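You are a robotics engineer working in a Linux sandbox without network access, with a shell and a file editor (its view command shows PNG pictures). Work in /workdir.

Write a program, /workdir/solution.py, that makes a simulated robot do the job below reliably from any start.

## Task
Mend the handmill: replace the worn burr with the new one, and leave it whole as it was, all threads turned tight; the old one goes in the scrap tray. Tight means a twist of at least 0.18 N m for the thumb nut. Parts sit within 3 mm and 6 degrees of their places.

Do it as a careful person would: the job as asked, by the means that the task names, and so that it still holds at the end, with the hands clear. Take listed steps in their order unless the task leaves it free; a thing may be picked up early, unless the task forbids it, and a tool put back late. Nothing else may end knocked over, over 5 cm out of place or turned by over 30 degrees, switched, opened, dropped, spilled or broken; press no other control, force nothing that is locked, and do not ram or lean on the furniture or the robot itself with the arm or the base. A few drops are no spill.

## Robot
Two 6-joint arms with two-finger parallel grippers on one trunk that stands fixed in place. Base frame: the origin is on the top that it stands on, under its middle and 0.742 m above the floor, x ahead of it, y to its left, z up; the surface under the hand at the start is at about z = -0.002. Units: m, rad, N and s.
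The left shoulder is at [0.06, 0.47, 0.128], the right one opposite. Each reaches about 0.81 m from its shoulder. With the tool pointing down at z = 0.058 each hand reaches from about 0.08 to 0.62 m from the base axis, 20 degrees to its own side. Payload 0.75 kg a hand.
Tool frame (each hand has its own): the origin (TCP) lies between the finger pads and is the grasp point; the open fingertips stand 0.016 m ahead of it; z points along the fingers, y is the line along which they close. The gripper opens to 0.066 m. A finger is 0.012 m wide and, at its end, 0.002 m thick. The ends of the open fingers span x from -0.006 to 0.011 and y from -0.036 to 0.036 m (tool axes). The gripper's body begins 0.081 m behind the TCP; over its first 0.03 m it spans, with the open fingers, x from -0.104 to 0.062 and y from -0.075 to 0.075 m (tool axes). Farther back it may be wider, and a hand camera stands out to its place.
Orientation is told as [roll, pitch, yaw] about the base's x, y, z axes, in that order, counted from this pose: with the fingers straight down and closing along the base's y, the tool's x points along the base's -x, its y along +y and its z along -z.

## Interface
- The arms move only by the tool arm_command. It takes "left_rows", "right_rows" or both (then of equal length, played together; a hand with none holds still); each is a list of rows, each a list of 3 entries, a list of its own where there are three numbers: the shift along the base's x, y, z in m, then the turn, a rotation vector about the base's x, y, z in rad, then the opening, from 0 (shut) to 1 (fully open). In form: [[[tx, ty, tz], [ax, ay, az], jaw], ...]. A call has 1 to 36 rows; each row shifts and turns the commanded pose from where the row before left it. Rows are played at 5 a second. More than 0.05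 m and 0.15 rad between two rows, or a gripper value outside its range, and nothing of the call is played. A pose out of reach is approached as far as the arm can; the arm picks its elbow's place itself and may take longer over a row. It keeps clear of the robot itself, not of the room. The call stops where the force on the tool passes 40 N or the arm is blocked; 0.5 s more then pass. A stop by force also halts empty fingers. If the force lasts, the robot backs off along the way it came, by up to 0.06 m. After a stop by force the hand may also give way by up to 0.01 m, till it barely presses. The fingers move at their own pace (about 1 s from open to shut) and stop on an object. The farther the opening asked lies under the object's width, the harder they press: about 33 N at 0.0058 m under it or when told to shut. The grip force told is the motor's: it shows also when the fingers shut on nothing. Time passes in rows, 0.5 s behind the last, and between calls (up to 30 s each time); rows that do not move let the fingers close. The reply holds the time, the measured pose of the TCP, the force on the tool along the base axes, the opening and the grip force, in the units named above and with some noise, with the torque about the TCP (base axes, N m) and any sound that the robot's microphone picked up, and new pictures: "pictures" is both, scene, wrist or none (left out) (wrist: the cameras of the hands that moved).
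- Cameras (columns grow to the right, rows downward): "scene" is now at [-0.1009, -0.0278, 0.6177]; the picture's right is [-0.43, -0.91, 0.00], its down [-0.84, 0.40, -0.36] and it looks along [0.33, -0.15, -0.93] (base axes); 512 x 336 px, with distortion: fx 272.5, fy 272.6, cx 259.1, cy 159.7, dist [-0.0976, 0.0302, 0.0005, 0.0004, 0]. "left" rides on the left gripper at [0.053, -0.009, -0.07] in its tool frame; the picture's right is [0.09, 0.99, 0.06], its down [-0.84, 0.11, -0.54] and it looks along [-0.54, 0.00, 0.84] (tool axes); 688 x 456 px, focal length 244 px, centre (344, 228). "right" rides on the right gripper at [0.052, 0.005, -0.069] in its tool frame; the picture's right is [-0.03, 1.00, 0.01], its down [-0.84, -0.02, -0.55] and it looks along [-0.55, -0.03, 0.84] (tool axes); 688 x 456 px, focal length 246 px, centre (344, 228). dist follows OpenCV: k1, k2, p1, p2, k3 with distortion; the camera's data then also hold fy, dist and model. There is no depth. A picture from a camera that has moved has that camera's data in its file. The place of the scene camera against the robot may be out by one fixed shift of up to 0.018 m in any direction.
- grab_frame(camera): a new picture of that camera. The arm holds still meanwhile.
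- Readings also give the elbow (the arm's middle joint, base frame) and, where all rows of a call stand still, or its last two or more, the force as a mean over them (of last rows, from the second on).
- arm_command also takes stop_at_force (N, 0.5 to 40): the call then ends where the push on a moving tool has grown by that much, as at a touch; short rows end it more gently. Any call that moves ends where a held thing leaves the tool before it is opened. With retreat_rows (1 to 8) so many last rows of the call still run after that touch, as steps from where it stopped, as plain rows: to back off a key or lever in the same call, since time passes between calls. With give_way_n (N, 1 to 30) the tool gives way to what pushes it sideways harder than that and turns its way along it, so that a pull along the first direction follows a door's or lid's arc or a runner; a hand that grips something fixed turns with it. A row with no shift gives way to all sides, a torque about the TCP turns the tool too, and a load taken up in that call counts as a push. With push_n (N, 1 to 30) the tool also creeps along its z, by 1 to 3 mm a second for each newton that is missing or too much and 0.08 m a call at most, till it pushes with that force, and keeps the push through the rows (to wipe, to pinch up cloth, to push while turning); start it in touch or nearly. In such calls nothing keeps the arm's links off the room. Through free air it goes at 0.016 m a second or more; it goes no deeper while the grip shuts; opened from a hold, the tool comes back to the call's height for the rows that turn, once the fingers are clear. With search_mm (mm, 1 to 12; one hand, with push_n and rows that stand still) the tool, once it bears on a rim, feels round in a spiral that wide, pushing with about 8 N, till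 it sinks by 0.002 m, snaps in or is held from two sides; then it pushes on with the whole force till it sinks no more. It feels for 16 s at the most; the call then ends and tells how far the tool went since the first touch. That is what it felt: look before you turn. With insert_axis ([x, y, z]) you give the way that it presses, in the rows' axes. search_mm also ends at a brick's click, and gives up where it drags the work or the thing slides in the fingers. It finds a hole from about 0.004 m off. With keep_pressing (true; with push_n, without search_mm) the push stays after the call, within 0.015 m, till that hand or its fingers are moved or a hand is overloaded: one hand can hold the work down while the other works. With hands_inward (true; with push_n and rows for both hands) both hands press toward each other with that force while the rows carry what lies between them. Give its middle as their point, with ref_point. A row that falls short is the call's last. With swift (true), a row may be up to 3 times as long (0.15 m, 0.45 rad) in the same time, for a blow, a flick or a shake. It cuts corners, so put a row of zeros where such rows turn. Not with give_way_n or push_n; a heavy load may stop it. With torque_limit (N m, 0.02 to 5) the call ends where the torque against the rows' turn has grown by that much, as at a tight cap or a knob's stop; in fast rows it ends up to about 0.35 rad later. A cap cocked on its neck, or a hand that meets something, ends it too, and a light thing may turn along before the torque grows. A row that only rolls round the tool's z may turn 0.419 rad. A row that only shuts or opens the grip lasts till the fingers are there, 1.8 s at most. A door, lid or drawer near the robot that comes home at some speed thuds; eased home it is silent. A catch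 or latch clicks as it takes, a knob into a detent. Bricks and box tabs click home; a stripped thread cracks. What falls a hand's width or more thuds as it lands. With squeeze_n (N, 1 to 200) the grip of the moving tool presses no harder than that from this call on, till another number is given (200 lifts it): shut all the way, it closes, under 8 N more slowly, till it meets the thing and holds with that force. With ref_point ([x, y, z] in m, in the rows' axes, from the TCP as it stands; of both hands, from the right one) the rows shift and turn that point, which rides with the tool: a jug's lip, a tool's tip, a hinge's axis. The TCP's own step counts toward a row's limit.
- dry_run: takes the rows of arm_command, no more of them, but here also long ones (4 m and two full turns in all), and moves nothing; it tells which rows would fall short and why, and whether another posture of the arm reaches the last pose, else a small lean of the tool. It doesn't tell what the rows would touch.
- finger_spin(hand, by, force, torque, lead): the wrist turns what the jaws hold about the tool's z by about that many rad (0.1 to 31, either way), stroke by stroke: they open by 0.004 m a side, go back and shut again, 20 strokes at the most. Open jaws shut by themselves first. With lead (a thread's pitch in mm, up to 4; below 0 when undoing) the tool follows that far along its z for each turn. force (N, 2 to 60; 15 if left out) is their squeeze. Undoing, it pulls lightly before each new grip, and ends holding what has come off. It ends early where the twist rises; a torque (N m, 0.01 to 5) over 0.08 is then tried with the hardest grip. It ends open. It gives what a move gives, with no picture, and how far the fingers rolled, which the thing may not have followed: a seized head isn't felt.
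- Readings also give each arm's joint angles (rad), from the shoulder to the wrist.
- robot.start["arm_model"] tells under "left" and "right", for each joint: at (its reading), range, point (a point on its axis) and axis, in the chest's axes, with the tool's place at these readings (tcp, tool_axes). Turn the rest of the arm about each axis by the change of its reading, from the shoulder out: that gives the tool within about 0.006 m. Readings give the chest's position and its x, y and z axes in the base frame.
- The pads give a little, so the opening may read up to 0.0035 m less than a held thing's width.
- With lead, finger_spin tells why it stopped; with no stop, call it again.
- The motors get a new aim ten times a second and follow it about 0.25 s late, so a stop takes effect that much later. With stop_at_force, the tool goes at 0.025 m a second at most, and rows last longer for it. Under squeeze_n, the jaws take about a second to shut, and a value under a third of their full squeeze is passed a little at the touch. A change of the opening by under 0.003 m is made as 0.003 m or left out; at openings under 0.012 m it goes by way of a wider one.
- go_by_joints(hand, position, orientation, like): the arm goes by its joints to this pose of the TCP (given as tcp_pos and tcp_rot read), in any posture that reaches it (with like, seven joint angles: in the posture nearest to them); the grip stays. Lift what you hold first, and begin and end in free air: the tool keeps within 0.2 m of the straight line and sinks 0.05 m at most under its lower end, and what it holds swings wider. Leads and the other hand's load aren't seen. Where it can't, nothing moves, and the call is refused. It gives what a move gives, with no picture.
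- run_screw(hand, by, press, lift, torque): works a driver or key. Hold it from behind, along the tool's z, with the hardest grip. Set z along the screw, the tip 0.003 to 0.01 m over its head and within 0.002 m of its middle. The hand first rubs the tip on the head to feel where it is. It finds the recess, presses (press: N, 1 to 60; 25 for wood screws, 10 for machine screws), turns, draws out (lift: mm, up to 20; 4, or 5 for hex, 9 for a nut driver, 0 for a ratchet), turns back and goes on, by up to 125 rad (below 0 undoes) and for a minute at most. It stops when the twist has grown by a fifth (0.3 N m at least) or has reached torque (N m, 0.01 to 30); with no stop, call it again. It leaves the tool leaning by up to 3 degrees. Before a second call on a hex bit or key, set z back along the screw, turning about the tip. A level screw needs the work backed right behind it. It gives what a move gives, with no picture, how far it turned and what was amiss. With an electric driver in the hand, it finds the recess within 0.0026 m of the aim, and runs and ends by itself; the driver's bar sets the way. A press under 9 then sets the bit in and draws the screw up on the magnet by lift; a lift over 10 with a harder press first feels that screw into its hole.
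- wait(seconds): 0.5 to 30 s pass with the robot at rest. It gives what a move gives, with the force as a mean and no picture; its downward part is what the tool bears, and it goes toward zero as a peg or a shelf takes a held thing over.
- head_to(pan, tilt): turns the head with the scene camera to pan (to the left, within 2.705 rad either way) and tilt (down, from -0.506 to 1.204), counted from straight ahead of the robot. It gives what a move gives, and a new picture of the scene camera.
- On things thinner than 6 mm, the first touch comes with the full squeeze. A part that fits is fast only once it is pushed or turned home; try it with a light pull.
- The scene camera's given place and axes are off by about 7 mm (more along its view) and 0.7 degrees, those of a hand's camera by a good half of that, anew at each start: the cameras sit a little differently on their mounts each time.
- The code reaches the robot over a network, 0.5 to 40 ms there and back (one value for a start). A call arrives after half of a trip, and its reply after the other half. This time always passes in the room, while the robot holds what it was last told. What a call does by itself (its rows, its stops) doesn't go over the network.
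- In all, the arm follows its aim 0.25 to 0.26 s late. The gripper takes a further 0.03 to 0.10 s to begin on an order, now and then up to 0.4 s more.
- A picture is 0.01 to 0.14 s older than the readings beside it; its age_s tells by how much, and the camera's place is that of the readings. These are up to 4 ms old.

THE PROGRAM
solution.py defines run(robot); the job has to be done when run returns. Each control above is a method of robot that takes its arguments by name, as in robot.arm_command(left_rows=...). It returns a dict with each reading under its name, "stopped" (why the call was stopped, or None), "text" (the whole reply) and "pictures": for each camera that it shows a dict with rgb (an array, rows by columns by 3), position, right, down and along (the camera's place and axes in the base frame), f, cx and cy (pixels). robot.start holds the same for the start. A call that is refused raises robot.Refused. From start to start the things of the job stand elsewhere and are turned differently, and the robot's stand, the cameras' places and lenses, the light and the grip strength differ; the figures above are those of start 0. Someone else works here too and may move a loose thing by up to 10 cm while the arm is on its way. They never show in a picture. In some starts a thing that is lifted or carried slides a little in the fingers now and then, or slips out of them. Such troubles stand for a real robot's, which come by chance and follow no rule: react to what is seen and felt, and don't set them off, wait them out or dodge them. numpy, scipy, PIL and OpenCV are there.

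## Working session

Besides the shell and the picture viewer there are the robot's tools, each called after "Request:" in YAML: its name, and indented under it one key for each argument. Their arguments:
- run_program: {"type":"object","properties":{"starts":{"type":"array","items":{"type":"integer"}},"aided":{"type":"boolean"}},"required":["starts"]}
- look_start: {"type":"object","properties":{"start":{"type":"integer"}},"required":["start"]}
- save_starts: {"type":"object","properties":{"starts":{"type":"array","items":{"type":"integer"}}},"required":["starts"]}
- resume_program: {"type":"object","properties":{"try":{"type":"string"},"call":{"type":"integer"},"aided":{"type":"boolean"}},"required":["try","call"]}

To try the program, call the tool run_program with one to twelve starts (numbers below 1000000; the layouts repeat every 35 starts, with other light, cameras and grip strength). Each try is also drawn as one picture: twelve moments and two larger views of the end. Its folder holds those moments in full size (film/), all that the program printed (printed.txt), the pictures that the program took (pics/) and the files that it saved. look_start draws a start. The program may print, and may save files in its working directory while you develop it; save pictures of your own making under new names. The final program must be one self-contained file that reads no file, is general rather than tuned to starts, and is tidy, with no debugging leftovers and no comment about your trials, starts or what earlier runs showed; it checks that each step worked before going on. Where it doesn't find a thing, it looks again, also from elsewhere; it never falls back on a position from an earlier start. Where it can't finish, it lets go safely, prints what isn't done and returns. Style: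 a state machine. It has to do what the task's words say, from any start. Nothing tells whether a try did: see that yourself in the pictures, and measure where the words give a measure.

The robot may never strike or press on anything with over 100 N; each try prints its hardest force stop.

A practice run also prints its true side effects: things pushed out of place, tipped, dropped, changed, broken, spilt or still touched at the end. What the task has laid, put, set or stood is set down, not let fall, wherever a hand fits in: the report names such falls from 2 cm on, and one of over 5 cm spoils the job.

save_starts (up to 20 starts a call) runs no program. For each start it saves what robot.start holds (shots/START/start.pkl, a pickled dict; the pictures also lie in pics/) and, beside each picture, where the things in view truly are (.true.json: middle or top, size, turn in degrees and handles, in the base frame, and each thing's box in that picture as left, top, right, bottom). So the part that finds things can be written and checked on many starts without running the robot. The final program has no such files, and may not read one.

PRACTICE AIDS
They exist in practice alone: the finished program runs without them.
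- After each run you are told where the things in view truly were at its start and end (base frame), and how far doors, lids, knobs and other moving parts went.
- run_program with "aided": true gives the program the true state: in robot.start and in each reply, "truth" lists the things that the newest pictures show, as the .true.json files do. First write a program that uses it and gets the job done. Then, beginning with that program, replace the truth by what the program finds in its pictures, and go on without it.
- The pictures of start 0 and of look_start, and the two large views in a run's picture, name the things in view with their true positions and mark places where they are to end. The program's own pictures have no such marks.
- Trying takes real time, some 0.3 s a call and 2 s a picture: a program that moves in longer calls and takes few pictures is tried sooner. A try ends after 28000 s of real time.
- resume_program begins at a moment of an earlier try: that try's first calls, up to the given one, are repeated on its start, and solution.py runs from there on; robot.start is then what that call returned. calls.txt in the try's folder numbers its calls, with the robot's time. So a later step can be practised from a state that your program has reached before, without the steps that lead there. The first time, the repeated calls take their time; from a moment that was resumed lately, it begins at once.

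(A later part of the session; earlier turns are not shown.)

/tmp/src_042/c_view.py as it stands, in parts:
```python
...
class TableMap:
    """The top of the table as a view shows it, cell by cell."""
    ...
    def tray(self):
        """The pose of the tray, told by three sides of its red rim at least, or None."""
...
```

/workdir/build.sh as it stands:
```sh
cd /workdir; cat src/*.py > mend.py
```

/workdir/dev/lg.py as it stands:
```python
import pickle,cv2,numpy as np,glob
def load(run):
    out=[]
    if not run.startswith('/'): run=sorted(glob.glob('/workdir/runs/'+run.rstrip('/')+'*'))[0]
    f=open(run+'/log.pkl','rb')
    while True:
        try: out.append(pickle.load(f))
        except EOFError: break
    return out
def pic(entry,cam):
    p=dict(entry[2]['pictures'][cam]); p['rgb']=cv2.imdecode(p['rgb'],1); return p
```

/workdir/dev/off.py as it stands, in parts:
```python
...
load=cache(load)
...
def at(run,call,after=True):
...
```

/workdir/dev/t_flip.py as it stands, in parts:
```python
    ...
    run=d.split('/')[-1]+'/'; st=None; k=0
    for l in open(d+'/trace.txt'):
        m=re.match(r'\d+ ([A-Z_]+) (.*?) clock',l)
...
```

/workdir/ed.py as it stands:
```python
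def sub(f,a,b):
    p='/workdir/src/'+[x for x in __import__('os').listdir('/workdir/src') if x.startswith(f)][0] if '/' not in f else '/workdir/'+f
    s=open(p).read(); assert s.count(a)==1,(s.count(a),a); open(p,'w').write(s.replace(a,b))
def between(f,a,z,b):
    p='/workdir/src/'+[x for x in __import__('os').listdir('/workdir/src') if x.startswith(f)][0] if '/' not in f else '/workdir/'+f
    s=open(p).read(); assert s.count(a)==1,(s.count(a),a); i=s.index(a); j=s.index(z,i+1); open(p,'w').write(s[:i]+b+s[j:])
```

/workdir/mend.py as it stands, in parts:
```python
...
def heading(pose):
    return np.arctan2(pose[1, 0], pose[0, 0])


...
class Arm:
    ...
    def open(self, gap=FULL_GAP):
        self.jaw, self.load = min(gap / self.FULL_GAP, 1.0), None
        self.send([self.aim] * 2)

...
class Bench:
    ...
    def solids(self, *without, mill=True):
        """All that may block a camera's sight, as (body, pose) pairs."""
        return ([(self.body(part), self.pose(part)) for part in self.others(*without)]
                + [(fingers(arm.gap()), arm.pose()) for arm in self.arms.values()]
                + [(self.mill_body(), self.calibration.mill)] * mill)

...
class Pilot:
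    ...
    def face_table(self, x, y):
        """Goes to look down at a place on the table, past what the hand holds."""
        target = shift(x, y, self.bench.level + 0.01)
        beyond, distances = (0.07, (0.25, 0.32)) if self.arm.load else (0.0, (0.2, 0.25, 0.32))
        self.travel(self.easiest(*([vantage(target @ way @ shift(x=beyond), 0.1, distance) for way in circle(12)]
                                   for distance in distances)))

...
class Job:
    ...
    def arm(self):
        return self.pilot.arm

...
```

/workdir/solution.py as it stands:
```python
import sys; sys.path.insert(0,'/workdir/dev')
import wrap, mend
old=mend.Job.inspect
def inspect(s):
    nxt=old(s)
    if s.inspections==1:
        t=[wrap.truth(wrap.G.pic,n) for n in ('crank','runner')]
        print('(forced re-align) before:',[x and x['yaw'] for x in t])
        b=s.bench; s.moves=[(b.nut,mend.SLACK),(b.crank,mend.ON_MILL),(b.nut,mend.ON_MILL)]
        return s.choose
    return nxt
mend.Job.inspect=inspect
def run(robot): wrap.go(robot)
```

```bash
cd /workdir && cat dev/off.py; python3 tr.py 058_start166 392 512 crank runner | cut -c1-150 | tail -22; grep -n "def tray" -A32 src/c_view.py; ls runs/058_start164/pics | head -50 | tr '\n' ' '
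```

```text
"""offline: at(run,call) -> job with that call's readings, view"""
import sys; sys.path.insert(0,'/workdir/dev'); sys.path.insert(0,'/workdir')
from lg import *; from base import truth
import mend; from mend import *
from functools import cache
np.set_printoptions(precision=1,suppress=True,linewidth=190)
load=cache(load)
@cache
def cks(run):
    f=open(sorted(glob.glob('/workdir/runs/'+run.rstrip('/')+'*'))[0]+'/ck.pkl','rb'); out=[]
    while True:
        try: out.append(pickle.load(f))
        except EOFError: return out
def at(run,call,after=True):
    import copy
    L=load(run); c=([c for c in cks(run) if c[0]>=call]+cks(run)[-1:])[0] if after else [c for c in cks(run) if c[0]<call][-1]
    job=copy.deepcopy(c[2]); b=job.bench; j=call
    for p,q in zip(b.parts,make_parts()):
        p.hold=next((g for g,h in zip(q.holds,getattr(p,'holds',())) if h is p.hold),p.hold or q.hold)
        for k,v in vars(q).items():
            if k not in('landmark','place','pose','side','tipped','missed','hold'): setattr(p,k,v)
    for pl in job.pilots.values(): pl.shunned=getattr(pl,'shunned',[])
    while 'left_tcp_pos' not in L[j][2]: j-=1
    b.link.readings=L[j][2]; view=None
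    if L[call][2].get('pictures'):
        side=list(L[call][2]['pictures'])[0]; P=pic(L[call],side)
        view=View(P,b.scene_error@camera_pose(P) if side=='scene' else b.arms[side].pose()@b.arms[side].camera)
    return job,b,view
392 arm_ [('crank', [157, 17, 176], -90.0, 6), ('runner', [157, 58, 128], -90.0, 0)]
455 arm_ [('crank', [160, 17, 177], -86.0, 6), ('runner', [157, 58, 128], -87.0, 0)]
456 arm_ [('crank', [160, 17, 177], -87.0, 6), ('runner', [157, 58, 128], -87.0, 0)]
461 arm_ [('crank', [159, 18, 178], -87.0, 3), ('runner', [157, 58, 128], -87.0, 0)]
470 arm_ [('crank', [159, 19, 180], -87.0, 0), ('runner', [157, 58, 128], -87.0, 0)]
493 arm_ [('crank', [159, 19, 180], -88.0, 0), ('runner', [157, 58, 128], -87.0, 0)]
505 arm_ [('crank', [159, 19, 179], -88.0, 0), ('runner', [157, 58, 128], -87.0, 0)]
506 arm_ [('crank', [159, 19, 180], -88.0, 0), ('runner', [157, 58, 128], -87.0, 0)]
237:    def tray(self):
238-        """The pose of the tray, told by three sides of its red rim at least, or None."""
239-        x, y = np.meshgrid(*[span(0.1, self.CELL)] * 2, indexing="ij")
240-        fits = []
241-        for yaw in span(np.pi / 2, 0.08):
242-            u, v = x * np.cos(yaw) + y * np.sin(yaw), y * np.cos(yaw) - x * np.sin(yaw)
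243-            beyond = np.array([u - 0.057, v - 0.048, -u - 0.057, -v - 0.048])
244-            contrasts = []
245-            for side in range(4):
246-                (rim, share), (around, _) = (
247-                    self.mean(self.redness, (beyond.argmax(0) == side) & (abs(beyond[side] - out) < 0.005))
248-                    for out in (-0.004, 0.011))
249-                contrasts.append((rim - np.maximum(around, self.own_tint[0])) * (share > 0.25))
250-            contrasts = np.sort(contrasts, axis=0)
251-            score = (contrasts[1] > 0.12) * contrasts.sum(0) * (self.points[..., 0] > -0.03)
252-            fits.append(Fit(shift(*self.points.reshape(-1, 3)[score.argmax()]) @ turn(z=yaw), score.max(), None))
253-        best = ranked(fits)[0]
254-        return best.pose if best.quality > 0.6 else None
255-
256-
000_left.json 000_left.png 000_right.json 000_right.png 000_scene.json 000_scene.png 001_scene.json 001_scene.png 009_left.json 009_left.png 012_left.json 012_left.png 015_left.json 015_left.png 018_left.json 018_left.png 021_left.json 021_left.png 026_right.json 026_right.png 029_right.json 029_right.png 034_right.json 034_right.png 038_right.json 038_right.png 044_right.json 044_right.png 047_scene.json 047_scene.png 048_scene.json 048_scene.png 050_right.json 050_right.png 058_left.json 058_left.png 062_left.json 062_left.png 085_left.json 085_left.png 116_left.json 116_left.png 125_left.json 125_left.png 126_scene.json 126_scene.png 131_left.json 131_left.png 145_left.json 145_left.png 
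```

```bash
cd /workdir && ./t.sh 058_start166 446 464; cat > /tmp/q1.py <<'E'
import sys; sys.path.insert(0,'/workdir/dev')
from off import *
job,b,view=at('058_start166',510)
print('inspect heading',np.degrees(heading(b.crank.pose)))
job,b,view=at('058_start164',236,after=False)
view.blockers=b.solids()
t=TableMap(view,b.level+0.018)
L=load('058_start164'); P=pic(L[236],'right')
im=P['rgb']
r=np.clip(t.redness*255,0,255).astype(np.uint8); s=t.seen
m=np.dstack([r*s,r*s,r*s+80*(~s)]).astype(np.uint8)[::-1,::-1]
m=cv2.resize(m,None,fx=456/m.shape[0],fy=456/m.shape[0],interpolation=cv2.INTER_NEAREST)
cv2.imwrite('/workdir/pics/a.png',np.hstack([im,m])[...,::-1])
print(t.tray()[:3,3])
E
python3 /tmp/q1.py; sed -n 180,236p src/c_view.py
```

```text
446 settle 2 [0.3 -0.4 -3.2 -0.8 -0.2 0.9]
447 shut 0.0266 33.3
449 screw False q6 -2.826 twist 0.14 gap 0.0266 [2.1 0.3 14.3] [-1.8 1.5 -0.6]
452 thumb nut q0.68 d [-8.5 -1.2 0.2 -0.3 -0. -0.3] [0. -0.3 2.5] r[0.1 -0.5 0.] ERR [-0.3 0. -0.5] yaw 11 tilt 0/0
453 settle 1 [1.9 4.5 0.7 0.5 0.6 -0.1]
454 shut 0.0274 33.0
456 screw False q6 -2.818 twist 0.11 gap 0.0274 [3. -0.1 12.8] [-0.7 2.9 -0.1]
459 settle 1 [1.3 -0.5 -3.2 -0.5 -0.1 0.5]
460 shut 0.0274 33.0
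462 screw False q6 -2.824 twist 0.07 gap 0.027 [2.8 -0.1 13.] [-1. 2.8 -0.4]
inspect heading 4.041769242259579
[ 0.1 -0.3  0. ]
    """The top of the table as a view shows it, cell by cell."""

    CELL = 0.004

    def __init__(self, view, level):
        x, y = np.meshgrid(np.arange(-0.08, 0.56, self.CELL), span(0.52, self.CELL), indexing="ij")
        self.points = np.dstack([x, y, 0 * x + level])
        self.seen = view.shows(self.points.reshape(-1, 3)).reshape(x.shape)
        red, green, blue = np.moveaxis(np.log(cv2.medianBlur(view.colours(self.points), 3) + 8), -1, 0)
        self.redness = red - green
        self.tint = np.dstack([red - green, 0.5 * (blue - green), 0.15 * (red + green)])
        self.middle = self.seen & (abs(x - 0.17) < 0.17) & (abs(y) < 0.33)
        self.own_tint = np.median(self.tint[self.middle], axis=0)

    def ring(self, inner, outer):
        radius = np.hypot(*np.meshgrid(*[span(outer, self.CELL)] * 2))
        return np.uint8((radius >= inner) & (radius <= outer))

    def near(self, pose, radius):
        return norm(self.points[..., :2] - pose[:2, 3], axis=2) < radius

    def without_specks(self, cells, radius):
        return cv2.morphologyEx(np.uint8(cells), cv2.MORPH_OPEN, self.ring(0, radius)) > 0

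    def depth(self, cells):
        """How far each of the cells lies from their border."""
        return self.CELL * cv2.distanceTransform(np.uint8(cells), cv2.DIST_L2, 5)

    @cached_property
    def bare(self):
        """The cells of the large stretches that have the table's own, even colour."""
        alike = norm(self.tint - self.own_tint, axis=2) < 0.2
        even = norm(cv2.morphologyEx(self.tint, cv2.MORPH_GRADIENT, np.ones((3, 3))), axis=2) < 0.075
        plain = self.without_specks(self.seen & alike & even, 0.006)
        count, labels = cv2.connectedComponents(np.uint8(plain))
        sizes = np.bincount(labels[self.middle & plain], minlength=count)
        return sizes[labels] > 0.1 * sizes.max()

    def mean(self, values, mask):
        """The mean of the seen values under a mask round each cell, and the share that is seen."""
        total, share = (cv2.filter2D(np.float32(cells), -1, mask / mask.sum(), borderType=cv2.BORDER_CONSTANT)
                        for cells in (values * self.seen, self.seen))
        return total / (share + 1e-3), share

    def changes(self, before):
        """Middles of the patches that look other than in an earlier map, the plainest first."""
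        was = (before.tint - before.own_tint) * (self.depth(before.seen) > 0.008)[..., None]
        now = self.tint - self.own_tint
        changed = (np.minimum(norm(now - was, axis=2), 2 * norm(now, axis=2)) > 0.12) & (self.depth(self.seen) > 0.008)
        while True:
            share = np.multiply(*self.mean(changed, self.ring(0, 0.02)))
            if share.max() < 0.1:
                return
            patch = self.near(shift(*self.points.reshape(-1, 3)[share.argmax()]), 0.07)
            yield self.points[patch & changed].mean(0)[:2]
            changed &= ~patch
```

View /workdir/pics/a.png

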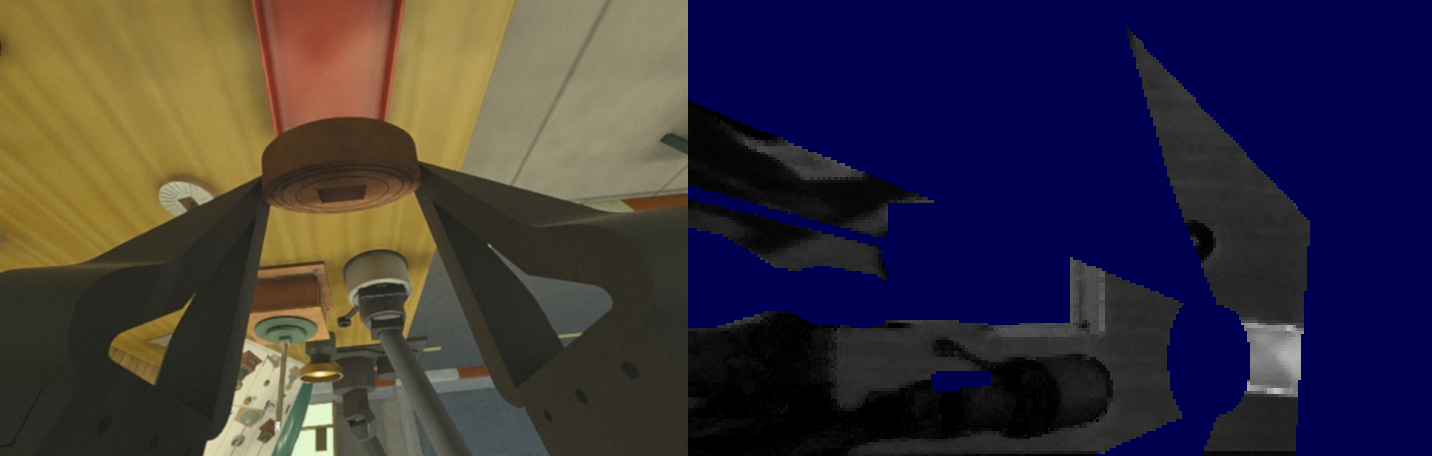

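```bash
cd /workdir && cat > /tmp/q2.py <<'E'
import sys; sys.path.insert(0,'/workdir/dev')
from off import *
ims=[]
for r in sorted(glob.glob('/workdir/runs/058_*')+glob.glob('/workdir/runs/045_*')+glob.glob('/workdir/runs/042_*')):
    st=None;n=None
    for l in open(r+'/trace.txt'):
        w=l.split()
        if w[1].isupper(): st=w[1]
        if st=='SCRAP' and w[1]=='tray': n=int(w[0]); break
    if n is None: continue
    L=load.__wrapped__(r); P=pic(L[n],'right')
    im=np.ascontiguousarray(P['rgb'][:230,200:490]); cv2.putText(im,r[-3:],(2,220),0,0.6,(255,255,255),2)
    ims.append(cv2.resize(im,None,fx=0.7,fy=0.7))
while len(ims)%6: ims.append(ims[0]*0)
cv2.imwrite('/workdir/pics/a.png',np.vstack([np.hstack(ims[i:i+6]) for i in range(0,len(ims),6)])[...,::-1])
E
python3 /tmp/q2.py
```

```text
(no output)
```

View /workdir/pics/a.png

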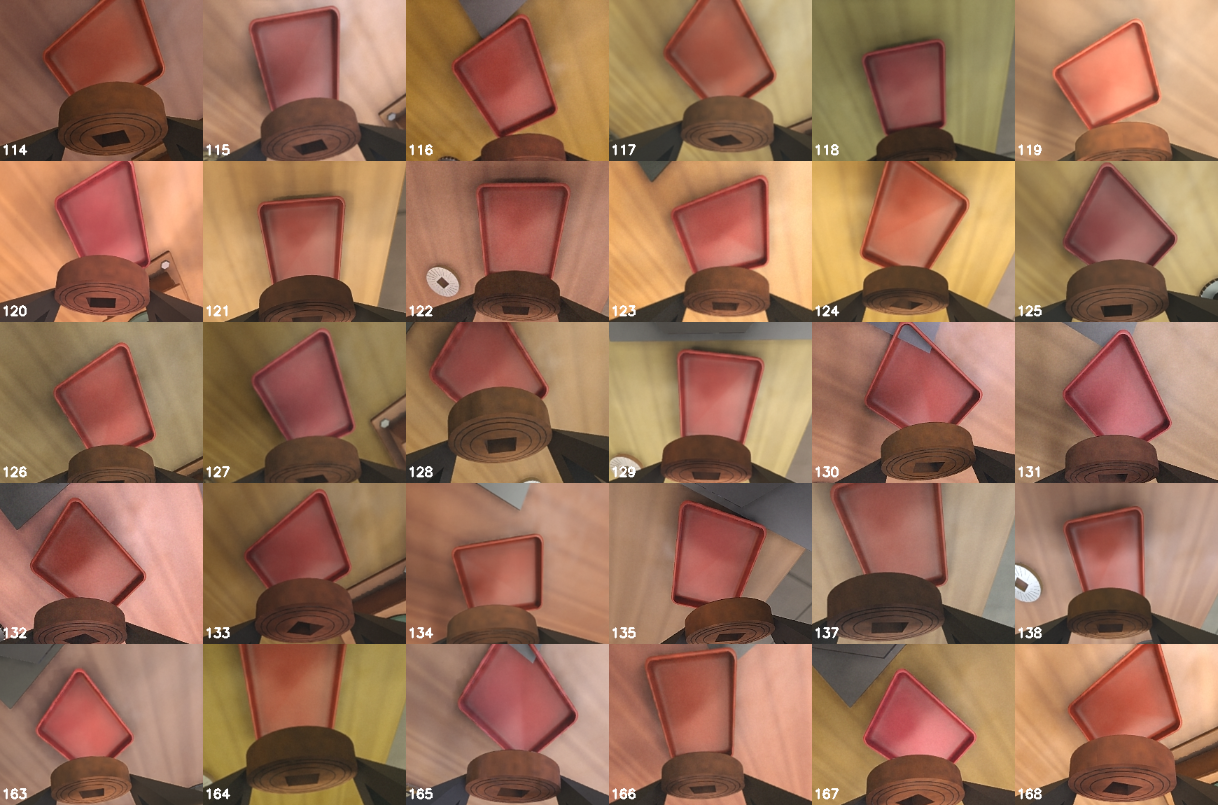

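```bash
cd /workdir && python3 - <<'E'
import sys
sys.path.insert(0,'/workdir')
from ed import *
sub('e','(0.07, (0.25, 0.32)) if self.arm.load','(0.07, (0.32, 0.25)) if self.arm.load')
E
sh build.sh; awk 'length>120' mend.py; cp mend.py solution.py; cp mend.py /tmp/mend_059.py; diff /tmp/mend_056.py solution.py
```

```text
1329c1329
<         beyond, distances = (0.07, (0.25, 0.32)) if self.arm.load else (0.0, (0.2, 0.25, 0.32))
---
>         beyond, distances = (0.07, (0.32, 0.25)) if self.arm.load else (0.0, (0.2, 0.25, 0.32))
1738,1740c1738,1741
<         """Turns the crank to point the way it did, less what the nut will drag it along."""
<         for _ in range(3):
<             askew = heading(inverse(self.bench.calibration.mill) @ self.bench.pose(self.part)) - CRANK_LEAD
---
>         """Turns the crank to point the way it did, less what the nut will drag it along. It first goes
>         past that, so that the runner comes along in spite of the play between them."""
>         for lead in CRANK_LEAD * np.array([-1, -1, 1, 1, 1]):
>             askew = heading(inverse(self.bench.calibration.mill) @ self.bench.pose(self.part)) - lead
```

Request:
run_program:
  starts: [758,759,760,761,762,763,764,765,766,767,768,769]

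```text
start 758: the program ran to its end; ended at 971 s after 532 calls; force stops 0; side effects: none; picture: runs/059_start758/film.png
truly, at the start (base frame, m): new burr middle [0.161, -0.077, 0.003], turned 115.0 degrees; runner with its shaft middle [0.154, 0.065, 0.128], turned -96.0 degrees; brass hopper middle [0.154, 0.065, 0.108], turned -96.0 degrees; crank middle [0.149, 0.024, 0.178], turned -96.0 degrees; thumb nut middle [0.154, 0.065, 0.18], turned 22.0 degrees; scrap tray top [0.105, -0.28, 0.001], turned 98.0 degrees; sealed herb jar middle [0.483, -0.2, 0.067], turned -138.0 degrees; leaflet middle [0.464, 0.226, 0.123], turned -88.0 degrees; sealed herb jar middle [0.474, -0.315, 0.067], turned -74.0 degrees; scrap tray middle [0.105, -0.28, 0.007], turned 98.0 degrees; sealed herb jar middle [0.431, -0.425, 0.067], turned -99.0 degrees
truly, at the end (base frame, m): runner with its shaft middle [0.153, 0.064, 0.128], turned -95.0 degrees; brass hopper middle [0.154, 0.063, 0.108], turned -97.0 degrees; crank middle [0.149, 0.025, 0.18], turned -96.0 degrees; thumb nut middle [0.154, 0.065, 0.178], turned 80.0 degrees; worn burr middle [0.104, -0.282, 0.007], turned 16.0 degrees; scrap tray top [0.105, -0.28, 0.001], turned 98.0 degrees; sealed herb jar middle [0.431, -0.425, 0.067], turned -99.0 degrees; scrap tray middle [0.105, -0.28, 0.007], turned 98.0 degrees; leaflet middle [0.464, 0.226, 0.123], turned -88.0 degrees; sealed herb jar middle [0.474, -0.315, 0.067], turned -74.0 degrees; sealed herb jar middle [0.483, -0.2, 0.067], turned -138.0 degrees
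Trouble: the new burr is not where it was.
The thumb nut took a twist of 0.32 N m.
The handmill is mended.

start 759: the program ran to its end; ended at 922 s after 506 calls; force stops 0; side effects: none; picture: runs/059_start759/film.png
truly, at the start (base frame, m): new burr middle [0.215, -0.184, 0.002], turned -81.0 degrees; runner with its shaft middle [0.154, 0.042, 0.137], turned -90.0 degrees; brass hopper middle [0.154, 0.042, 0.116], turned -90.0 degrees; crank middle [0.154, -0.002, 0.193], turned -90.0 degrees; thumb nut middle [0.154, 0.042, 0.192], turned 51.0 degrees; scrap tray top [0.046, -0.295, -0.001], turned -95.0 degrees; leaflet middle [0.351, 0.347, 0.121], turned -69.0 degrees; sealed herb jar middle [0.491, -0.321, 0.065], turned -89.0 degrees; sealed herb jar middle [0.498, -0.183, 0.065], turned -152.0 degrees; sealed herb jar middle [0.504, -0.471, 0.065], turned -52.0 degrees
truly, at the end (base frame, m): runner with its shaft middle [0.154, 0.041, 0.137], turned -89.0 degrees; brass hopper middle [0.154, 0.04, 0.116], turned -90.0 degrees; crank middle [0.154, -0.002, 0.194], turned -90.0 degrees; thumb nut middle [0.154, 0.042, 0.192], turned 117.0 degrees; worn burr middle [0.052, -0.296, 0.006], turned 150.0 degrees; scrap tray top [0.046, -0.295, -0.001], turned -95.0 degrees; leaflet middle [0.351, 0.347, 0.121], turned -69.0 degrees; scrap tray middle [0.046, -0.295, 0.006], turned -95.0 degrees; sealed herb jar middle [0.491, -0.321, 0.065], turned -89.0 degrees; sealed herb jar middle [0.504, -0.471, 0.065], turned -52.0 degrees
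The thumb nut took a twist of 0.34 N m.
The handmill is mended.

start 760: the program ran to its end; ended at 950 s after 520 calls; force stops 0; side effects: none; picture: runs/059_start760/film.png
truly, at the start (base frame, m): new burr middle [0.118, -0.17, 0.0], turned 84.0 degrees; runner with its shaft middle [0.154, 0.054, 0.122], turned -95.0 degrees; brass hopper middle [0.154, 0.054, 0.103], turned -95.0 degrees; crank middle [0.151, 0.014, 0.173], turned -95.0 degrees; thumb nut middle [0.154, 0.054, 0.173], turned 56.0 degrees; scrap tray top [0.21, -0.354, -0.002], turned 76.0 degrees; leaflet middle [0.374, 0.325, 0.121], turned -110.0 degrees; sealed herb jar middle [0.471, -0.189, 0.063], turned -135.0 degrees; sealed herb jar middle [0.501, -0.347, 0.063], turned -90.0 degrees; scrap tray middle [0.21, -0.354, 0.004], turned 76.0 degrees; sealed herb jar middle [0.46, -0.455, 0.063], turned -90.0 degrees
truly, at the end (base frame, m): runner with its shaft middle [0.154, 0.054, 0.122], turned -93.0 degrees; brass hopper middle [0.153, 0.053, 0.103], turned -96.0 degrees; crank middle [0.152, 0.016, 0.174], turned -94.0 degrees; thumb nut middle [0.154, 0.054, 0.172], turned -22.0 degrees; worn burr middle [0.221, -0.357, 0.004], turned -44.0 degrees; scrap tray top [0.209, -0.354, -0.002], turned 75.0 degrees; leaflet middle [0.374, 0.325, 0.121], turned -110.0 degrees; scrap tray middle [0.209, -0.354, 0.004], turned 75.0 degrees; sealed herb jar middle [0.46, -0.455, 0.063], turned -90.0 degrees; sealed herb jar middle [0.501, -0.347, 0.063], turned -90.0 degrees; sealed herb jar middle [0.471, -0.189, 0.063], turned -135.0 degrees
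Trouble: the hopper is not where it was.
The thumb nut took a twist of 0.32 N m.
The handmill is mended.

start 761: the program ran to its end; ended at 3274 s after 779 calls; force stops 0; side effects: none; picture: runs/059_start761/film.png
truly, at the start (base frame, m): new burr middle [0.153, -0.072, 0.006], turned 84.0 degrees; runner with its shaft middle [0.157, 0.058, 0.128], turned -92.0 degrees; brass hopper middle [0.157, 0.058, 0.109], turned -92.0 degrees; crank middle [0.156, 0.017, 0.177], turned -92.0 degrees; thumb nut middle [0.157, 0.058, 0.18], turned -149.0 degrees; scrap tray top [0.215, -0.344, 0.004], turned -119.0 degrees; leaflet middle [0.407, 0.367, 0.136], turned -77.0 degrees; sealed herb jar middle [0.54, -0.163, 0.072], turned -63.0 degrees; scrap tray middle [0.215, -0.344, 0.01], turned -119.0 degrees; sealed herb jar middle [0.522, -0.283, 0.072], turned -83.0 degrees; sealed herb jar middle [0.494, -0.41, 0.072], turned -66.0 degrees
truly, at the end (base frame, m): new burr middle [0.157, 0.058, 0.081], turned 86.0 degrees; runner with its shaft middle [0.157, 0.058, 0.128], turned -92.0 degrees; brass hopper middle [0.214, 0.266, 0.044], turned -90.0 degrees; crank middle [0.249, 0.241, 0.021], turned -20.0 degrees; thumb nut middle [0.18, 0.19, 0.007], turned -114.0 degrees; worn burr middle [0.218, -0.346, 0.01], turned -29.0 degrees; scrap tray top [0.215, -0.344, 0.004], turned -119.0 degrees; leaflet middle [0.407, 0.367, 0.136], turned -77.0 degrees; scrap tray middle [0.215, -0.344, 0.01], turned -119.0 degrees; sealed herb jar middle [0.494, -0.41, 0.072], turned -66.0 degrees; sealed herb jar middle [0.522, -0.283, 0.072], turned -83.0 degrees
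Trouble: the runner is not on its seat.
Trouble: the hopper slipped out of the fingers.
Trouble: the hopper is not where it was.
Trouble: the hopper is not where it was.
Trouble: the hopper is not to be seen.
Trouble: the hopper is not where it was.
Trouble: the hopper is not to be seen.
Trouble: the hopper is not where it was.
Trouble: the hopper is not to be seen.
Trouble: the hopper is not to be seen.
Not done: putting the hopper on the mill; it is not found.
Not done: putting the crank on the mill; it is on the table.
Not done: putting the thumb nut on the mill; it is on the table.

start 762: the program ran to its end; ended at 928 s after 510 calls; force stops 0; side effects: none; picture: runs/059_start762/film.png
truly, at the start (base frame, m): new burr middle [0.224, -0.129, 0.002], turned 10.0 degrees; runner with its shaft middle [0.188, 0.061, 0.129], turned -84.0 degrees; brass hopper middle [0.188, 0.061, 0.109], turned -84.0 degrees; crank middle [0.193, 0.019, 0.179], turned -84.0 degrees; thumb nut middle [0.188, 0.061, 0.182], turned -178.0 degrees; scrap tray top [0.121, -0.283, 0.0], turned -74.0 degrees; leaflet middle [0.475, 0.335, 0.132], turned -85.0 degrees; scrap tray middle [0.121, -0.283, 0.007], turned -74.0 degrees; sealed herb jar middle [0.584, -0.105, 0.068], turned -80.0 degrees; sealed herb jar middle [0.59, -0.306, 0.068], turned -115.0 degrees
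truly, at the end (base frame, m): runner with its shaft middle [0.188, 0.06, 0.129], turned -83.0 degrees; brass hopper middle [0.188, 0.059, 0.109], turned -85.0 degrees; crank middle [0.192, 0.02, 0.182], turned -84.0 degrees; thumb nut middle [0.188, 0.061, 0.18], turned -60.0 degrees; worn burr middle [0.121, -0.285, 0.006], turned 30.0 degrees; scrap tray top [0.12, -0.283, 0.0], turned -74.0 degrees; leaflet middle [0.475, 0.335, 0.132], turned -85.0 degrees; scrap tray middle [0.12, -0.283, 0.007], turned -74.0 degrees
The thumb nut took a twist of 0.34 N m.
The handmill is mended.

start 763: the program ran to its end; ended at 1785 s after 819 calls; force stops 0; side effects: none; picture: runs/059_start763/film.png
truly, at the start (base frame, m): new burr middle [-0.003, -0.319, 0.006], turned 125.0 degrees; runner with its shaft middle [0.127, 0.067, 0.14], turned -94.0 degrees; brass hopper middle [0.127, 0.067, 0.119], turned -94.0 degrees; crank middle [0.123, 0.024, 0.198], turned -94.0 degrees; thumb nut middle [0.127, 0.067, 0.195], turned -94.0 degrees; scrap tray top [0.186, -0.096, 0.003], turned 177.0 degrees; sealed herb jar middle [0.417, -0.481, 0.075], turned -113.0 degrees; leaflet middle [0.358, 0.31, 0.141], turned -99.0 degrees; sealed herb jar middle [0.431, -0.324, 0.075], turned -67.0 degrees; sealed herb jar middle [0.465, -0.196, 0.075], turned -105.0 degrees; sealed herb jar middle [0.665, -0.428, 0.075], turned 87.0 degrees
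truly, at the end (base frame, m): runner with its shaft middle [0.127, 0.067, 0.14], turned -93.0 degrees; brass hopper middle [0.126, 0.065, 0.119], turned -95.0 degrees; crank middle [0.124, 0.024, 0.197], turned -95.0 degrees; thumb nut middle [0.127, 0.067, 0.195], turned -75.0 degrees; worn burr middle [0.188, -0.096, 0.01], turned -105.0 degrees; scrap tray top [0.186, -0.096, 0.003], turned 177.0 degrees; leaflet middle [0.358, 0.31, 0.141], turned -99.0 degrees; sealed herb jar middle [0.431, -0.324, 0.075], turned -67.0 degrees; sealed herb jar middle [0.417, -0.481, 0.075], turned -113.0 degrees; sealed herb jar middle [0.465, -0.196, 0.075], turned -105.0 degrees
Trouble: the thumb nut slipped out of the fingers.
Trouble: the thumb nut has slid in the fingers.
The thumb nut took a twist of 0.39 N m.
The handmill is mended.

start 764: the program ran to its end; ended at 957 s after 521 calls; force stops 0; side effects: none; picture: runs/059_start764/film.png
truly, at the start (base frame, m): new burr middle [0.365, -0.06, 0.0], turned -128.0 degrees; runner with its shaft middle [0.173, 0.051, 0.127], turned -85.0 degrees; brass hopper middle [0.173, 0.051, 0.107], turned -85.0 degrees; crank middle [0.177, 0.009, 0.177], turned -85.0 degrees; thumb nut middle [0.173, 0.051, 0.181], turned -86.0 degrees; scrap tray top [0.245, -0.353, -0.002], turned -58.0 degrees; leaflet middle [0.404, 0.323, 0.129], turned -83.0 degrees; scrap tray middle [0.245, -0.353, 0.005], turned -58.0 degrees; sealed herb jar middle [0.557, -0.138, 0.066], turned -62.0 degrees; sealed herb jar middle [0.567, -0.3, 0.066], turned -59.0 degrees
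truly, at the end (base frame, m): runner with its shaft middle [0.173, 0.051, 0.127], turned -84.0 degrees; brass hopper middle [0.173, 0.049, 0.107], turned -87.0 degrees; crank middle [0.177, 0.011, 0.18], turned -85.0 degrees; thumb nut middle [0.173, 0.051, 0.178], turned -20.0 degrees; worn burr middle [0.249, -0.353, 0.004], turned 61.0 degrees; scrap tray top [0.245, -0.353, -0.002], turned -58.0 degrees; leaflet middle [0.404, 0.323, 0.129], turned -83.0 degrees; scrap tray middle [0.245, -0.353, 0.005], turned -58.0 degrees
The thumb nut took a twist of 0.46 N m.
The handmill is mended.

start 765: the program ran to its end; ended at 1015 s after 566 calls; force stops 0; side effects: none; picture: runs/059_start765/film.png
truly, at the start (base frame, m): new burr middle [0.352, -0.332, 0.002], turned -47.0 degrees; runner with its shaft middle [0.197, 0.021, 0.123], turned -95.0 degrees; brass hopper middle [0.197, 0.021, 0.104], turned -95.0 degrees; crank middle [0.194, -0.018, 0.174], turned -95.0 degrees; thumb nut middle [0.197, 0.021, 0.172], turned -95.0 degrees; scrap tray top [0.024, -0.301, 0.0], turned -83.0 degrees; sealed herb jar middle [0.49, -0.383, 0.068], turned -135.0 degrees; sealed herb jar middle [0.543, -0.24, 0.068], turned -49.0 degrees; leaflet middle [0.513, 0.22, 0.121], turned -97.0 degrees; scrap tray middle [0.024, -0.301, 0.007], turned -83.0 degrees; sealed herb jar middle [0.503, -0.511, 0.068], turned -101.0 degrees
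truly, at the end (base frame, m): runner with its shaft middle [0.197, 0.021, 0.123], turned -94.0 degrees; brass hopper middle [0.197, 0.02, 0.104], turned -95.0 degrees; crank middle [0.193, -0.017, 0.174], turned -95.0 degrees; thumb nut middle [0.197, 0.021, 0.172], turned 103.0 degrees; worn burr middle [0.025, -0.304, 0.006], turned 150.0 degrees; scrap tray top [0.024, -0.301, 0.0], turned -83.0 degrees; sealed herb jar middle [0.49, -0.383, 0.068], turned -135.0 degrees; sealed herb jar middle [0.503, -0.511, 0.068], turned -101.0 degrees; scrap tray middle [0.024, -0.301, 0.007], turned -83.0 degrees; leaflet middle [0.513, 0.22, 0.121], turned -97.0 degrees
The thumb nut took a twist of 0.32 N m.
The handmill is mended.

start 766: the program ran to its end; ended at 414 s after 208 calls; force stops 0; side effects: none; picture: runs/059_start766/film.png
truly, at the start (base frame, m): new burr middle [0.211, -0.099, -0.003], turned -126.0 degrees; runner with its shaft middle [0.175, 0.076, 0.117], turned -95.0 degrees; brass hopper middle [0.175, 0.076, 0.099], turned -95.0 degrees; crank middle [0.172, 0.038, 0.168], turned -95.0 degrees; thumb nut middle [0.175, 0.076, 0.166], turned -95.0 degrees; scrap tray top [0.206, -0.319, -0.005], turned 135.0 degrees; leaflet middle [0.433, 0.334, 0.122], turned -85.0 degrees; sealed herb jar middle [0.487, -0.206, 0.067], turned -96.0 degrees; sealed herb jar middle [0.521, -0.326, 0.067], turned -90.0 degrees; scrap tray middle [0.206, -0.319, 0.002], turned 135.0 degrees; sealed herb jar middle [0.455, -0.457, 0.067], turned -74.0 degrees
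truly, at the end (base frame, m): new burr middle [0.211, -0.099, -0.003], turned -126.0 degrees; runner with its shaft middle [0.175, 0.077, 0.117], turned -23.0 degrees; brass hopper middle [0.122, 0.259, 0.031], turned -120.0 degrees; crank middle [0.237, 0.313, 0.012], turned 2.0 degrees; thumb nut middle [0.208, 0.236, -0.002], turned -159.0 degrees; worn burr middle [0.175, 0.076, 0.071], turned -95.0 degrees; scrap tray top [0.206, -0.319, -0.005], turned 135.0 degrees; leaflet middle [0.433, 0.334, 0.122], turned -85.0 degrees; scrap tray middle [0.206, -0.319, 0.002], turned 135.0 degrees; sealed herb jar middle [0.455, -0.457, 0.067], turned -74.0 degrees; sealed herb jar middle [0.521, -0.326, 0.067], turned -90.0 degrees; sealed herb jar middle [0.487, -0.206, 0.067], turned -96.0 degrees
Trouble: the right arm cannot reach there.
Trouble: the right arm cannot reach there.
Trouble: the right arm cannot reach there.
Trouble: the right arm cannot reach there.
Trouble: the right arm cannot reach there.
Trouble: the right arm cannot reach there.
Trouble: the right arm cannot reach there.
Trouble: the right arm cannot reach there.
Trouble: the right arm cannot reach there.
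Not done: putting the runner on the table; it is in a hand.
Not done: putting the worn burr in the scrap tray; it is on the mill.
Not done: putting the new burr on the mill; it is on the table.
Not done: putting the runner on the mill; it is in a hand.
Not done: putting the hopper on the mill; it is on the table.
Not done: putting the crank on the mill; it is on the table.
Not done: putting the thumb nut on the mill; it is on the table.

start 767: the program ran to its end; ended at 933 s after 501 calls; force stops 0; side effects: none; picture: runs/059_start767/film.png
truly, at the start (base frame, m): new burr middle [0.225, -0.12, 0.005], turned 163.0 degrees; runner with its shaft middle [0.145, 0.074, 0.137], turned -92.0 degrees; brass hopper middle [0.145, 0.074, 0.116], turned -92.0 degrees; crank middle [0.143, 0.03, 0.189], turned -92.0 degrees; thumb nut middle [0.145, 0.074, 0.192], turned 177.0 degrees; scrap tray top [0.015, -0.265, 0.003], turned -80.0 degrees; sealed herb jar middle [0.45, -0.196, 0.074], turned -61.0 degrees; sealed herb jar middle [0.483, -0.312, 0.074], turned -70.0 degrees; leaflet middle [0.407, 0.374, 0.142], turned -91.0 degrees; scrap tray middle [0.015, -0.265, 0.009], turned -80.0 degrees
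truly, at the end (base frame, m): runner with its shaft middle [0.145, 0.074, 0.137], turned -91.0 degrees; brass hopper middle [0.145, 0.072, 0.116], turned -93.0 degrees; crank middle [0.144, 0.033, 0.192], turned -92.0 degrees; thumb nut middle [0.145, 0.074, 0.19], turned -51.0 degrees; worn burr middle [0.018, -0.266, 0.009], turned 165.0 degrees; scrap tray top [0.015, -0.265, 0.003], turned -80.0 degrees; leaflet middle [0.407, 0.374, 0.142], turned -91.0 degrees; sealed herb jar middle [0.483, -0.312, 0.074], turned -70.0 degrees; sealed herb jar middle [0.45, -0.196, 0.074], turned -61.0 degrees; sealed herb jar middle [0.511, -0.453, 0.074], turned -14.0 degrees; scrap tray middle [0.015, -0.265, 0.009], turned -80.0 degrees
The thumb nut took a twist of 0.43 N m.
The handmill is mended.

start 768: the program ran to its end; ended at 914 s after 520 calls; force stops 0; side effects: none; picture: runs/059_start768/film.png
truly, at the start (base frame, m): new burr middle [0.222, -0.186, 0.006], turned 136.0 degrees; runner with its shaft middle [0.151, 0.06, 0.133], turned -91.0 degrees; brass hopper middle [0.151, 0.06, 0.113], turned -91.0 degrees; crank middle [0.15, 0.019, 0.186], turned -91.0 degrees; thumb nut middle [0.151, 0.06, 0.185], turned 62.0 degrees; scrap tray top [0.085, -0.206, 0.003], turned -82.0 degrees; leaflet middle [0.469, 0.29, 0.132], turned -89.0 degrees; sealed herb jar middle [0.486, -0.194, 0.077], turned -124.0 degrees; scrap tray middle [0.085, -0.206, 0.01], turned -82.0 degrees; sealed herb jar middle [0.475, -0.315, 0.077], turned -90.0 degrees
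truly, at the end (base frame, m): runner with its shaft middle [0.151, 0.06, 0.133], turned -89.0 degrees; brass hopper middle [0.15, 0.059, 0.113], turned -91.0 degrees; crank middle [0.15, 0.02, 0.187], turned -91.0 degrees; thumb nut middle [0.151, 0.06, 0.185], turned -46.0 degrees; worn burr middle [0.087, -0.205, 0.01], turned 165.0 degrees; scrap tray top [0.085, -0.206, 0.003], turned -82.0 degrees; leaflet middle [0.469, 0.29, 0.132], turned -89.0 degrees; sealed herb jar middle [0.475, -0.315, 0.077], turned -90.0 degrees; sealed herb jar middle [0.506, -0.437, 0.077], turned -75.0 degrees; scrap tray middle [0.085, -0.206, 0.01], turned -82.0 degrees; sealed herb jar middle [0.486, -0.194, 0.077], turned -124.0 degrees
Trouble: the crank does not sit on the shaft.
The thumb nut took a twist of 0.34 N m.
The handmill is mended.

start 769: the program ran to its end; ended at 915 s after 497 calls; force stops 0; side effects: none; picture: runs/059_start769/film.png
truly, at the start (base frame, m): new burr middle [0.263, -0.246, 0.005], turned 168.0 degrees; runner with its shaft middle [0.172, 0.05, 0.138], turned -91.0 degrees; brass hopper middle [0.172, 0.05, 0.117], turned -91.0 degrees; crank middle [0.171, 0.007, 0.193], turned -91.0 degrees; thumb nut middle [0.172, 0.05, 0.193], turned 89.0 degrees; scrap tray top [0.139, -0.307, 0.002], turned -108.0 degrees; leaflet middle [0.389, 0.265, 0.122], turned -73.0 degrees; sealed herb jar middle [0.481, -0.346, 0.073], turned -32.0 degrees; sealed herb jar middle [0.533, -0.173, 0.073], turned -116.0 degrees; scrap tray middle [0.139, -0.307, 0.008], turned -108.0 degrees; sealed herb jar middle [0.498, -0.489, 0.073], turned -62.0 degrees
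truly, at the end (base frame, m): runner with its shaft middle [0.172, 0.051, 0.138], turned -90.0 degrees; brass hopper middle [0.172, 0.048, 0.117], turned -91.0 degrees; crank middle [0.172, 0.008, 0.194], turned -91.0 degrees; thumb nut middle [0.172, 0.05, 0.192], turned 148.0 degrees; worn burr middle [0.142, -0.308, 0.008], turned 120.0 degrees; scrap tray top [0.139, -0.307, 0.002], turned -108.0 degrees; leaflet middle [0.389, 0.265, 0.122], turned -73.0 degrees; scrap tray middle [0.139, -0.307, 0.008], turned -108.0 degrees; sealed herb jar middle [0.481, -0.346, 0.073], turned -32.0 degrees; sealed herb jar middle [0.498, -0.489, 0.073], turned -62.0 degrees
The thumb nut took a twist of 0.33 N m.
The handmill is mended.
```

```bash
cd /workdir; ls runs/059_start761/pics/*.png | sed 's/.*\///; s/.png//' | tr '\n' ' ' | cut -c1-2600; echo; tail -14 runs/059_start766/calls.txt | cut -c1-200
```

```text
000_left 000_right 000_scene 001_scene 007_left 010_left 013_left 016_left 019_left 024_right 027_right 030_right 035_right 040_right 043_scene 044_scene 047_right 056_left 060_left 081_left 112_left 113_scene 118_left 128_left 132_left 135_left 139_left 149_left 150_scene 154_left 166_left 172_left 175_left 181_left 182_scene 185_left 199_left 206_right 209_right 217_right 218_scene 222_right 235_right 240_right 245_right 253_right 257_right 261_right 274_right 279_right 284_right 287_right 292_right 302_right 309_right 320_right 325_right 328_right 334_right 340_right 348_right 362_right 368_right 371_right 382_right 387_right 393_right 399_right 406_left 409_left 415_left 420_left 423_scene 425_left 429_left 434_right 436_scene 438_left 440_left 443_left 445_left 447_left 451_left 455_right 459_left 461_left 465_right 467_right 474_left 479_left 481_left 483_left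 485_scene 487_left 491_left 495_left 498_scene 500_left 502_left 504_left 507_left 509_left 512_left 517_right 520_left 522_left 526_right 528_right 533_left 537_left 539_left 542_left 544_left 546_scene 548_left 552_left 555_right 557_scene 559_left 561_left 563_left 567_left 570_left 573_left 577_right 580_left 583_left 586_right 588_right 593_left 595_left 597_left 599_left 602_scene 604_left 608_left 611_scene 613_left 615_left 617_left 619_left 621_left 625_left 629_right 632_left 634_left 637_right 640_right 645_left 649_left 651_scene 653_left 656_right 658_scene 660_left 662_left 664_left 666_left 668_left 671_left 676_right 679_left 681_left 684_right 686_right 692_left 694_scene 696_left 699_right 701_scene 703_left 707_right 711_left 713_left 715_left 718_left 723_right 726_left 728_left 731_right 733_right 739_right 746_left 748_left 750_left 752_left 755_scene 757_left 760_right 762_scene 764_left 766_left 768_left 772_left 774_left 777_left 781_right 785_left 787_left 790_right 792_right 797_left 799_left 801_left 803_left 806_scene 808_left 811_right 813_scene 815_left 817_left 819_left 821_left 823_left 826_left 830_right 833_left 836_left 839_right 841_right 

195 393.6 s arm_command
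196 393.6 s grab_frame
197 395.2 s arm_command
198 396.1 s arm_command
199 397.1 s arm_command
200 398.0 s arm_command
201 399.1 s arm_command
202 400.1 s arm_command
203 401.2 s arm_command
204 402.1 s arm_command
205 403.4 s arm_command
206 405.2 s arm_command
207 406.8 s arm_command
208 413.7 s arm_command
```

View /workdir/runs/059_start761/film.png

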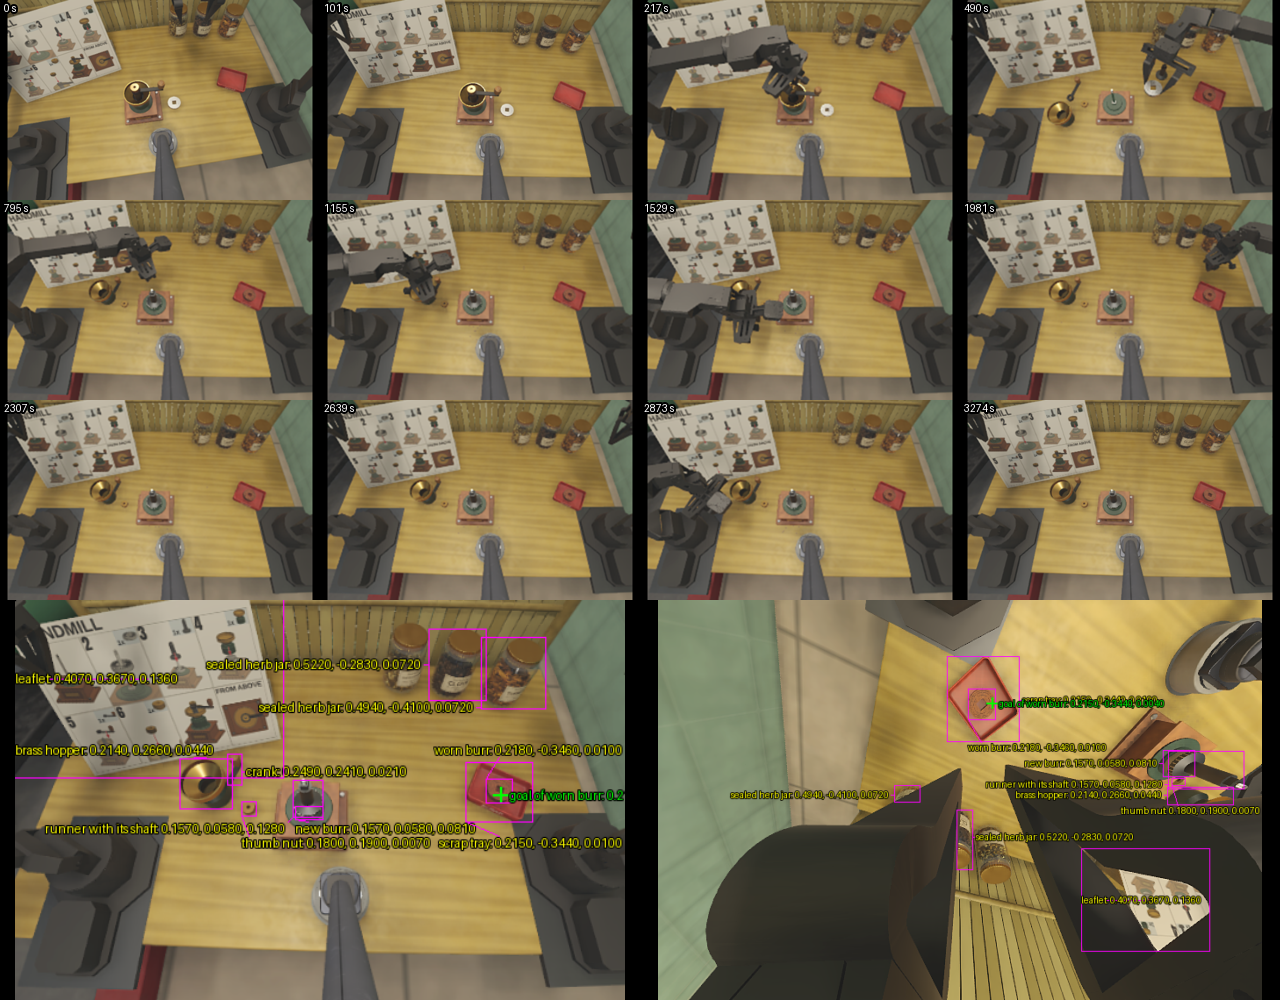

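```bash
cd /workdir && python3 - <<'E'
import cv2,numpy as np
d='runs/059_start761/pics/'
ims=[cv2.imread(d+n+'.png')[:300,130:560] for n in ('425_left','429_left','438_left','440_left','443_left','487_left')]
cv2.imwrite('pics/a.png',np.vstack([np.hstack(ims[:3]),np.hstack(ims[3:])]))
E
sed -n 281,312p src/e_bench.py; cat runs/059_start761/pics/425_left.json | head -c 700; grep -n "def search" -A36 src/c_view.py
```

```text
    def find_on_table(self, part, view, middle):
        """The best fit of a part that rests in any way near a place on the table."""
        best = NO_FIT
        for half, rests in (0.12, part.rests[:1]), (0, part.rests[1:]), (0.06, part.rests[1:]):
            if best.quality < 0.68:
                best = ranked([best, *self.candidates(part, view, middle, (half, half), rests)])[0]
        return best

    def measure(self, part, view, reach=0.005):
        """Brings a part's pose up to date. True if the view shows it within that reach."""
        view.blockers = self.solids(part)
        near, shifts = self.pose(part), span(reach, max(0.00125, reach / 12))
        tilts = span(min(30 * reach, 0.75), 0.03)
        mounted = part.place == ON_MILL
        loose, threaded = mounted and part is self.crank, mounted and part is self.nut
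        if part.place == IN_HAND:
            tool = self.holder(part)
            pivot = tool @ shift(0.003, 0, 0.01) @ turn(y=np.arctan2(-tool[2, 0], -tool[2, 2]))
            spread = np.array([3, 12, 12, 0.6, 0.14, 0.6]) * reach
            poses = variations(near, pivot, span(0.12 * (reach > 0.005), 0.04), tilts, 0,
                               span(min(reach, 0.009), 0.00125), 0, np.arange(-0.005, reach, 0.00125))
        elif part.tipped:
            pivot, spread = shift(*self.middle(part)), [0.05] * 3 + [0.005, 0.005, 0.003]
            poses = variations(near, pivot, 0, 0, span(0.04, 0.04), shifts, shifts, shifts)
        else:
            pivot = near = upright(near)
            aside = 0.001 if threaded else 0.005
            spread = [0.015, 0.1 if loose else 0.015, 0.1, aside, aside, 0.003]
            poses = variations(near, pivot, 0, tilts if loose else 0, span(0.04, 0.04), shifts, shifts, shifts)
        fit = view.fit(self.body(part), near, pivot, spread, poses)
        there = fit.quality > (0.4 if threaded else 0.45) and not (mounted and self.sunk(part, fit.pose))
        if there:
{"position": [0.1793, 0.3664, 0.1864], "right": [0.8232, 0.5595, -0.0961], "down": [0.4801, -0.5956, 0.6441], "along": [0.3032, -0.5764, -0.7589], "f": 200.1, "cx": 344.0, "cy": 228.0, "age_s": 0.041}160:    def search(self, body, middle, half, ways, rest=np.eye(4), cell=0.06):
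161-        """Fits, best first, of a body that rests in a given way anywhere in a level field round a middle."""
162-        if lean(rest):
163-            core, yaws, slack = body, np.arange(36) * np.pi / 18, 0.1
164-        else:
165-            round_pieces = [(piece, at) for piece, at in body.pieces if isinstance(piece, Turned) and not at[0]]
166-            core, yaws, slack = Body(round_pieces, body.unit), [0], 0.015
167-        step = max(1.2 * norm(middle - self.pose[:3, 3]) / self.picture["f"], (2 if lean(rest) else 1.3) * MM)
168-        around, near = span(cell / 2 + step, step), span(step, step)
169-        places = [self.best(core, shift(*middle + [x, y, 0]) @ turn(z=yaw), 0, 0, 0, around, around, 0, rest=rest)
170-                  for x, y, yaw in product(span(half[0], cell), span(half[1], cell), yaws)]
171-        fits = []
172-        for place in ranked(places)[:8]:
173-            pose = ranked(self.best(body, place.pose @ turn(z=yaw), 0, 0, span(0.4, 0.05), near, near, near, rest=rest)
174-                          for yaw in np.arange(0, 6.28 / ways / len(yaws), np.pi / 4))[0].pose
175-            fits.append(self.refine(body, pose @ rest, pose @ rest, pose, [slack, slack, 0.1, 0.01, 0.01, 3 * step]))
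176-        return ranked(fits)
177-
178-
179-class TableMap:
180-    """The top of the table as a view shows it, cell by cell."""
181-
182-    CELL = 0.004
183-
184-    def __init__(self, view, level):
185-        x, y = np.meshgrid(np.arange(-0.08, 0.56, self.CELL), span(0.52, self.CELL), indexing="ij")
186-        self.points = np.dstack([x, y, 0 * x + level])
187-        self.seen = view.shows(self.points.reshape(-1, 3)).reshape(x.shape)
188-        red, green, blue = np.moveaxis(np.log(cv2.medianBlur(view.colours(self.points), 3) + 8), -1, 0)
189-        self.redness = red - green
190-        self.tint = np.dstack([red - green, 0.5 * (blue - green), 0.15 * (red + green)])
191-        self.middle = self.seen & (abs(x - 0.17) < 0.17) & (abs(y) < 0.33)
192-        self.own_tint = np.median(self.tint[self.middle], axis=0)
193-
194-    def ring(self, inner, outer):
195-        radius = np.hypot(*np.meshgrid(*[span(outer, self.CELL)] * 2))
196-        return np.uint8((radius >= inner) & (radius <= outer))
```

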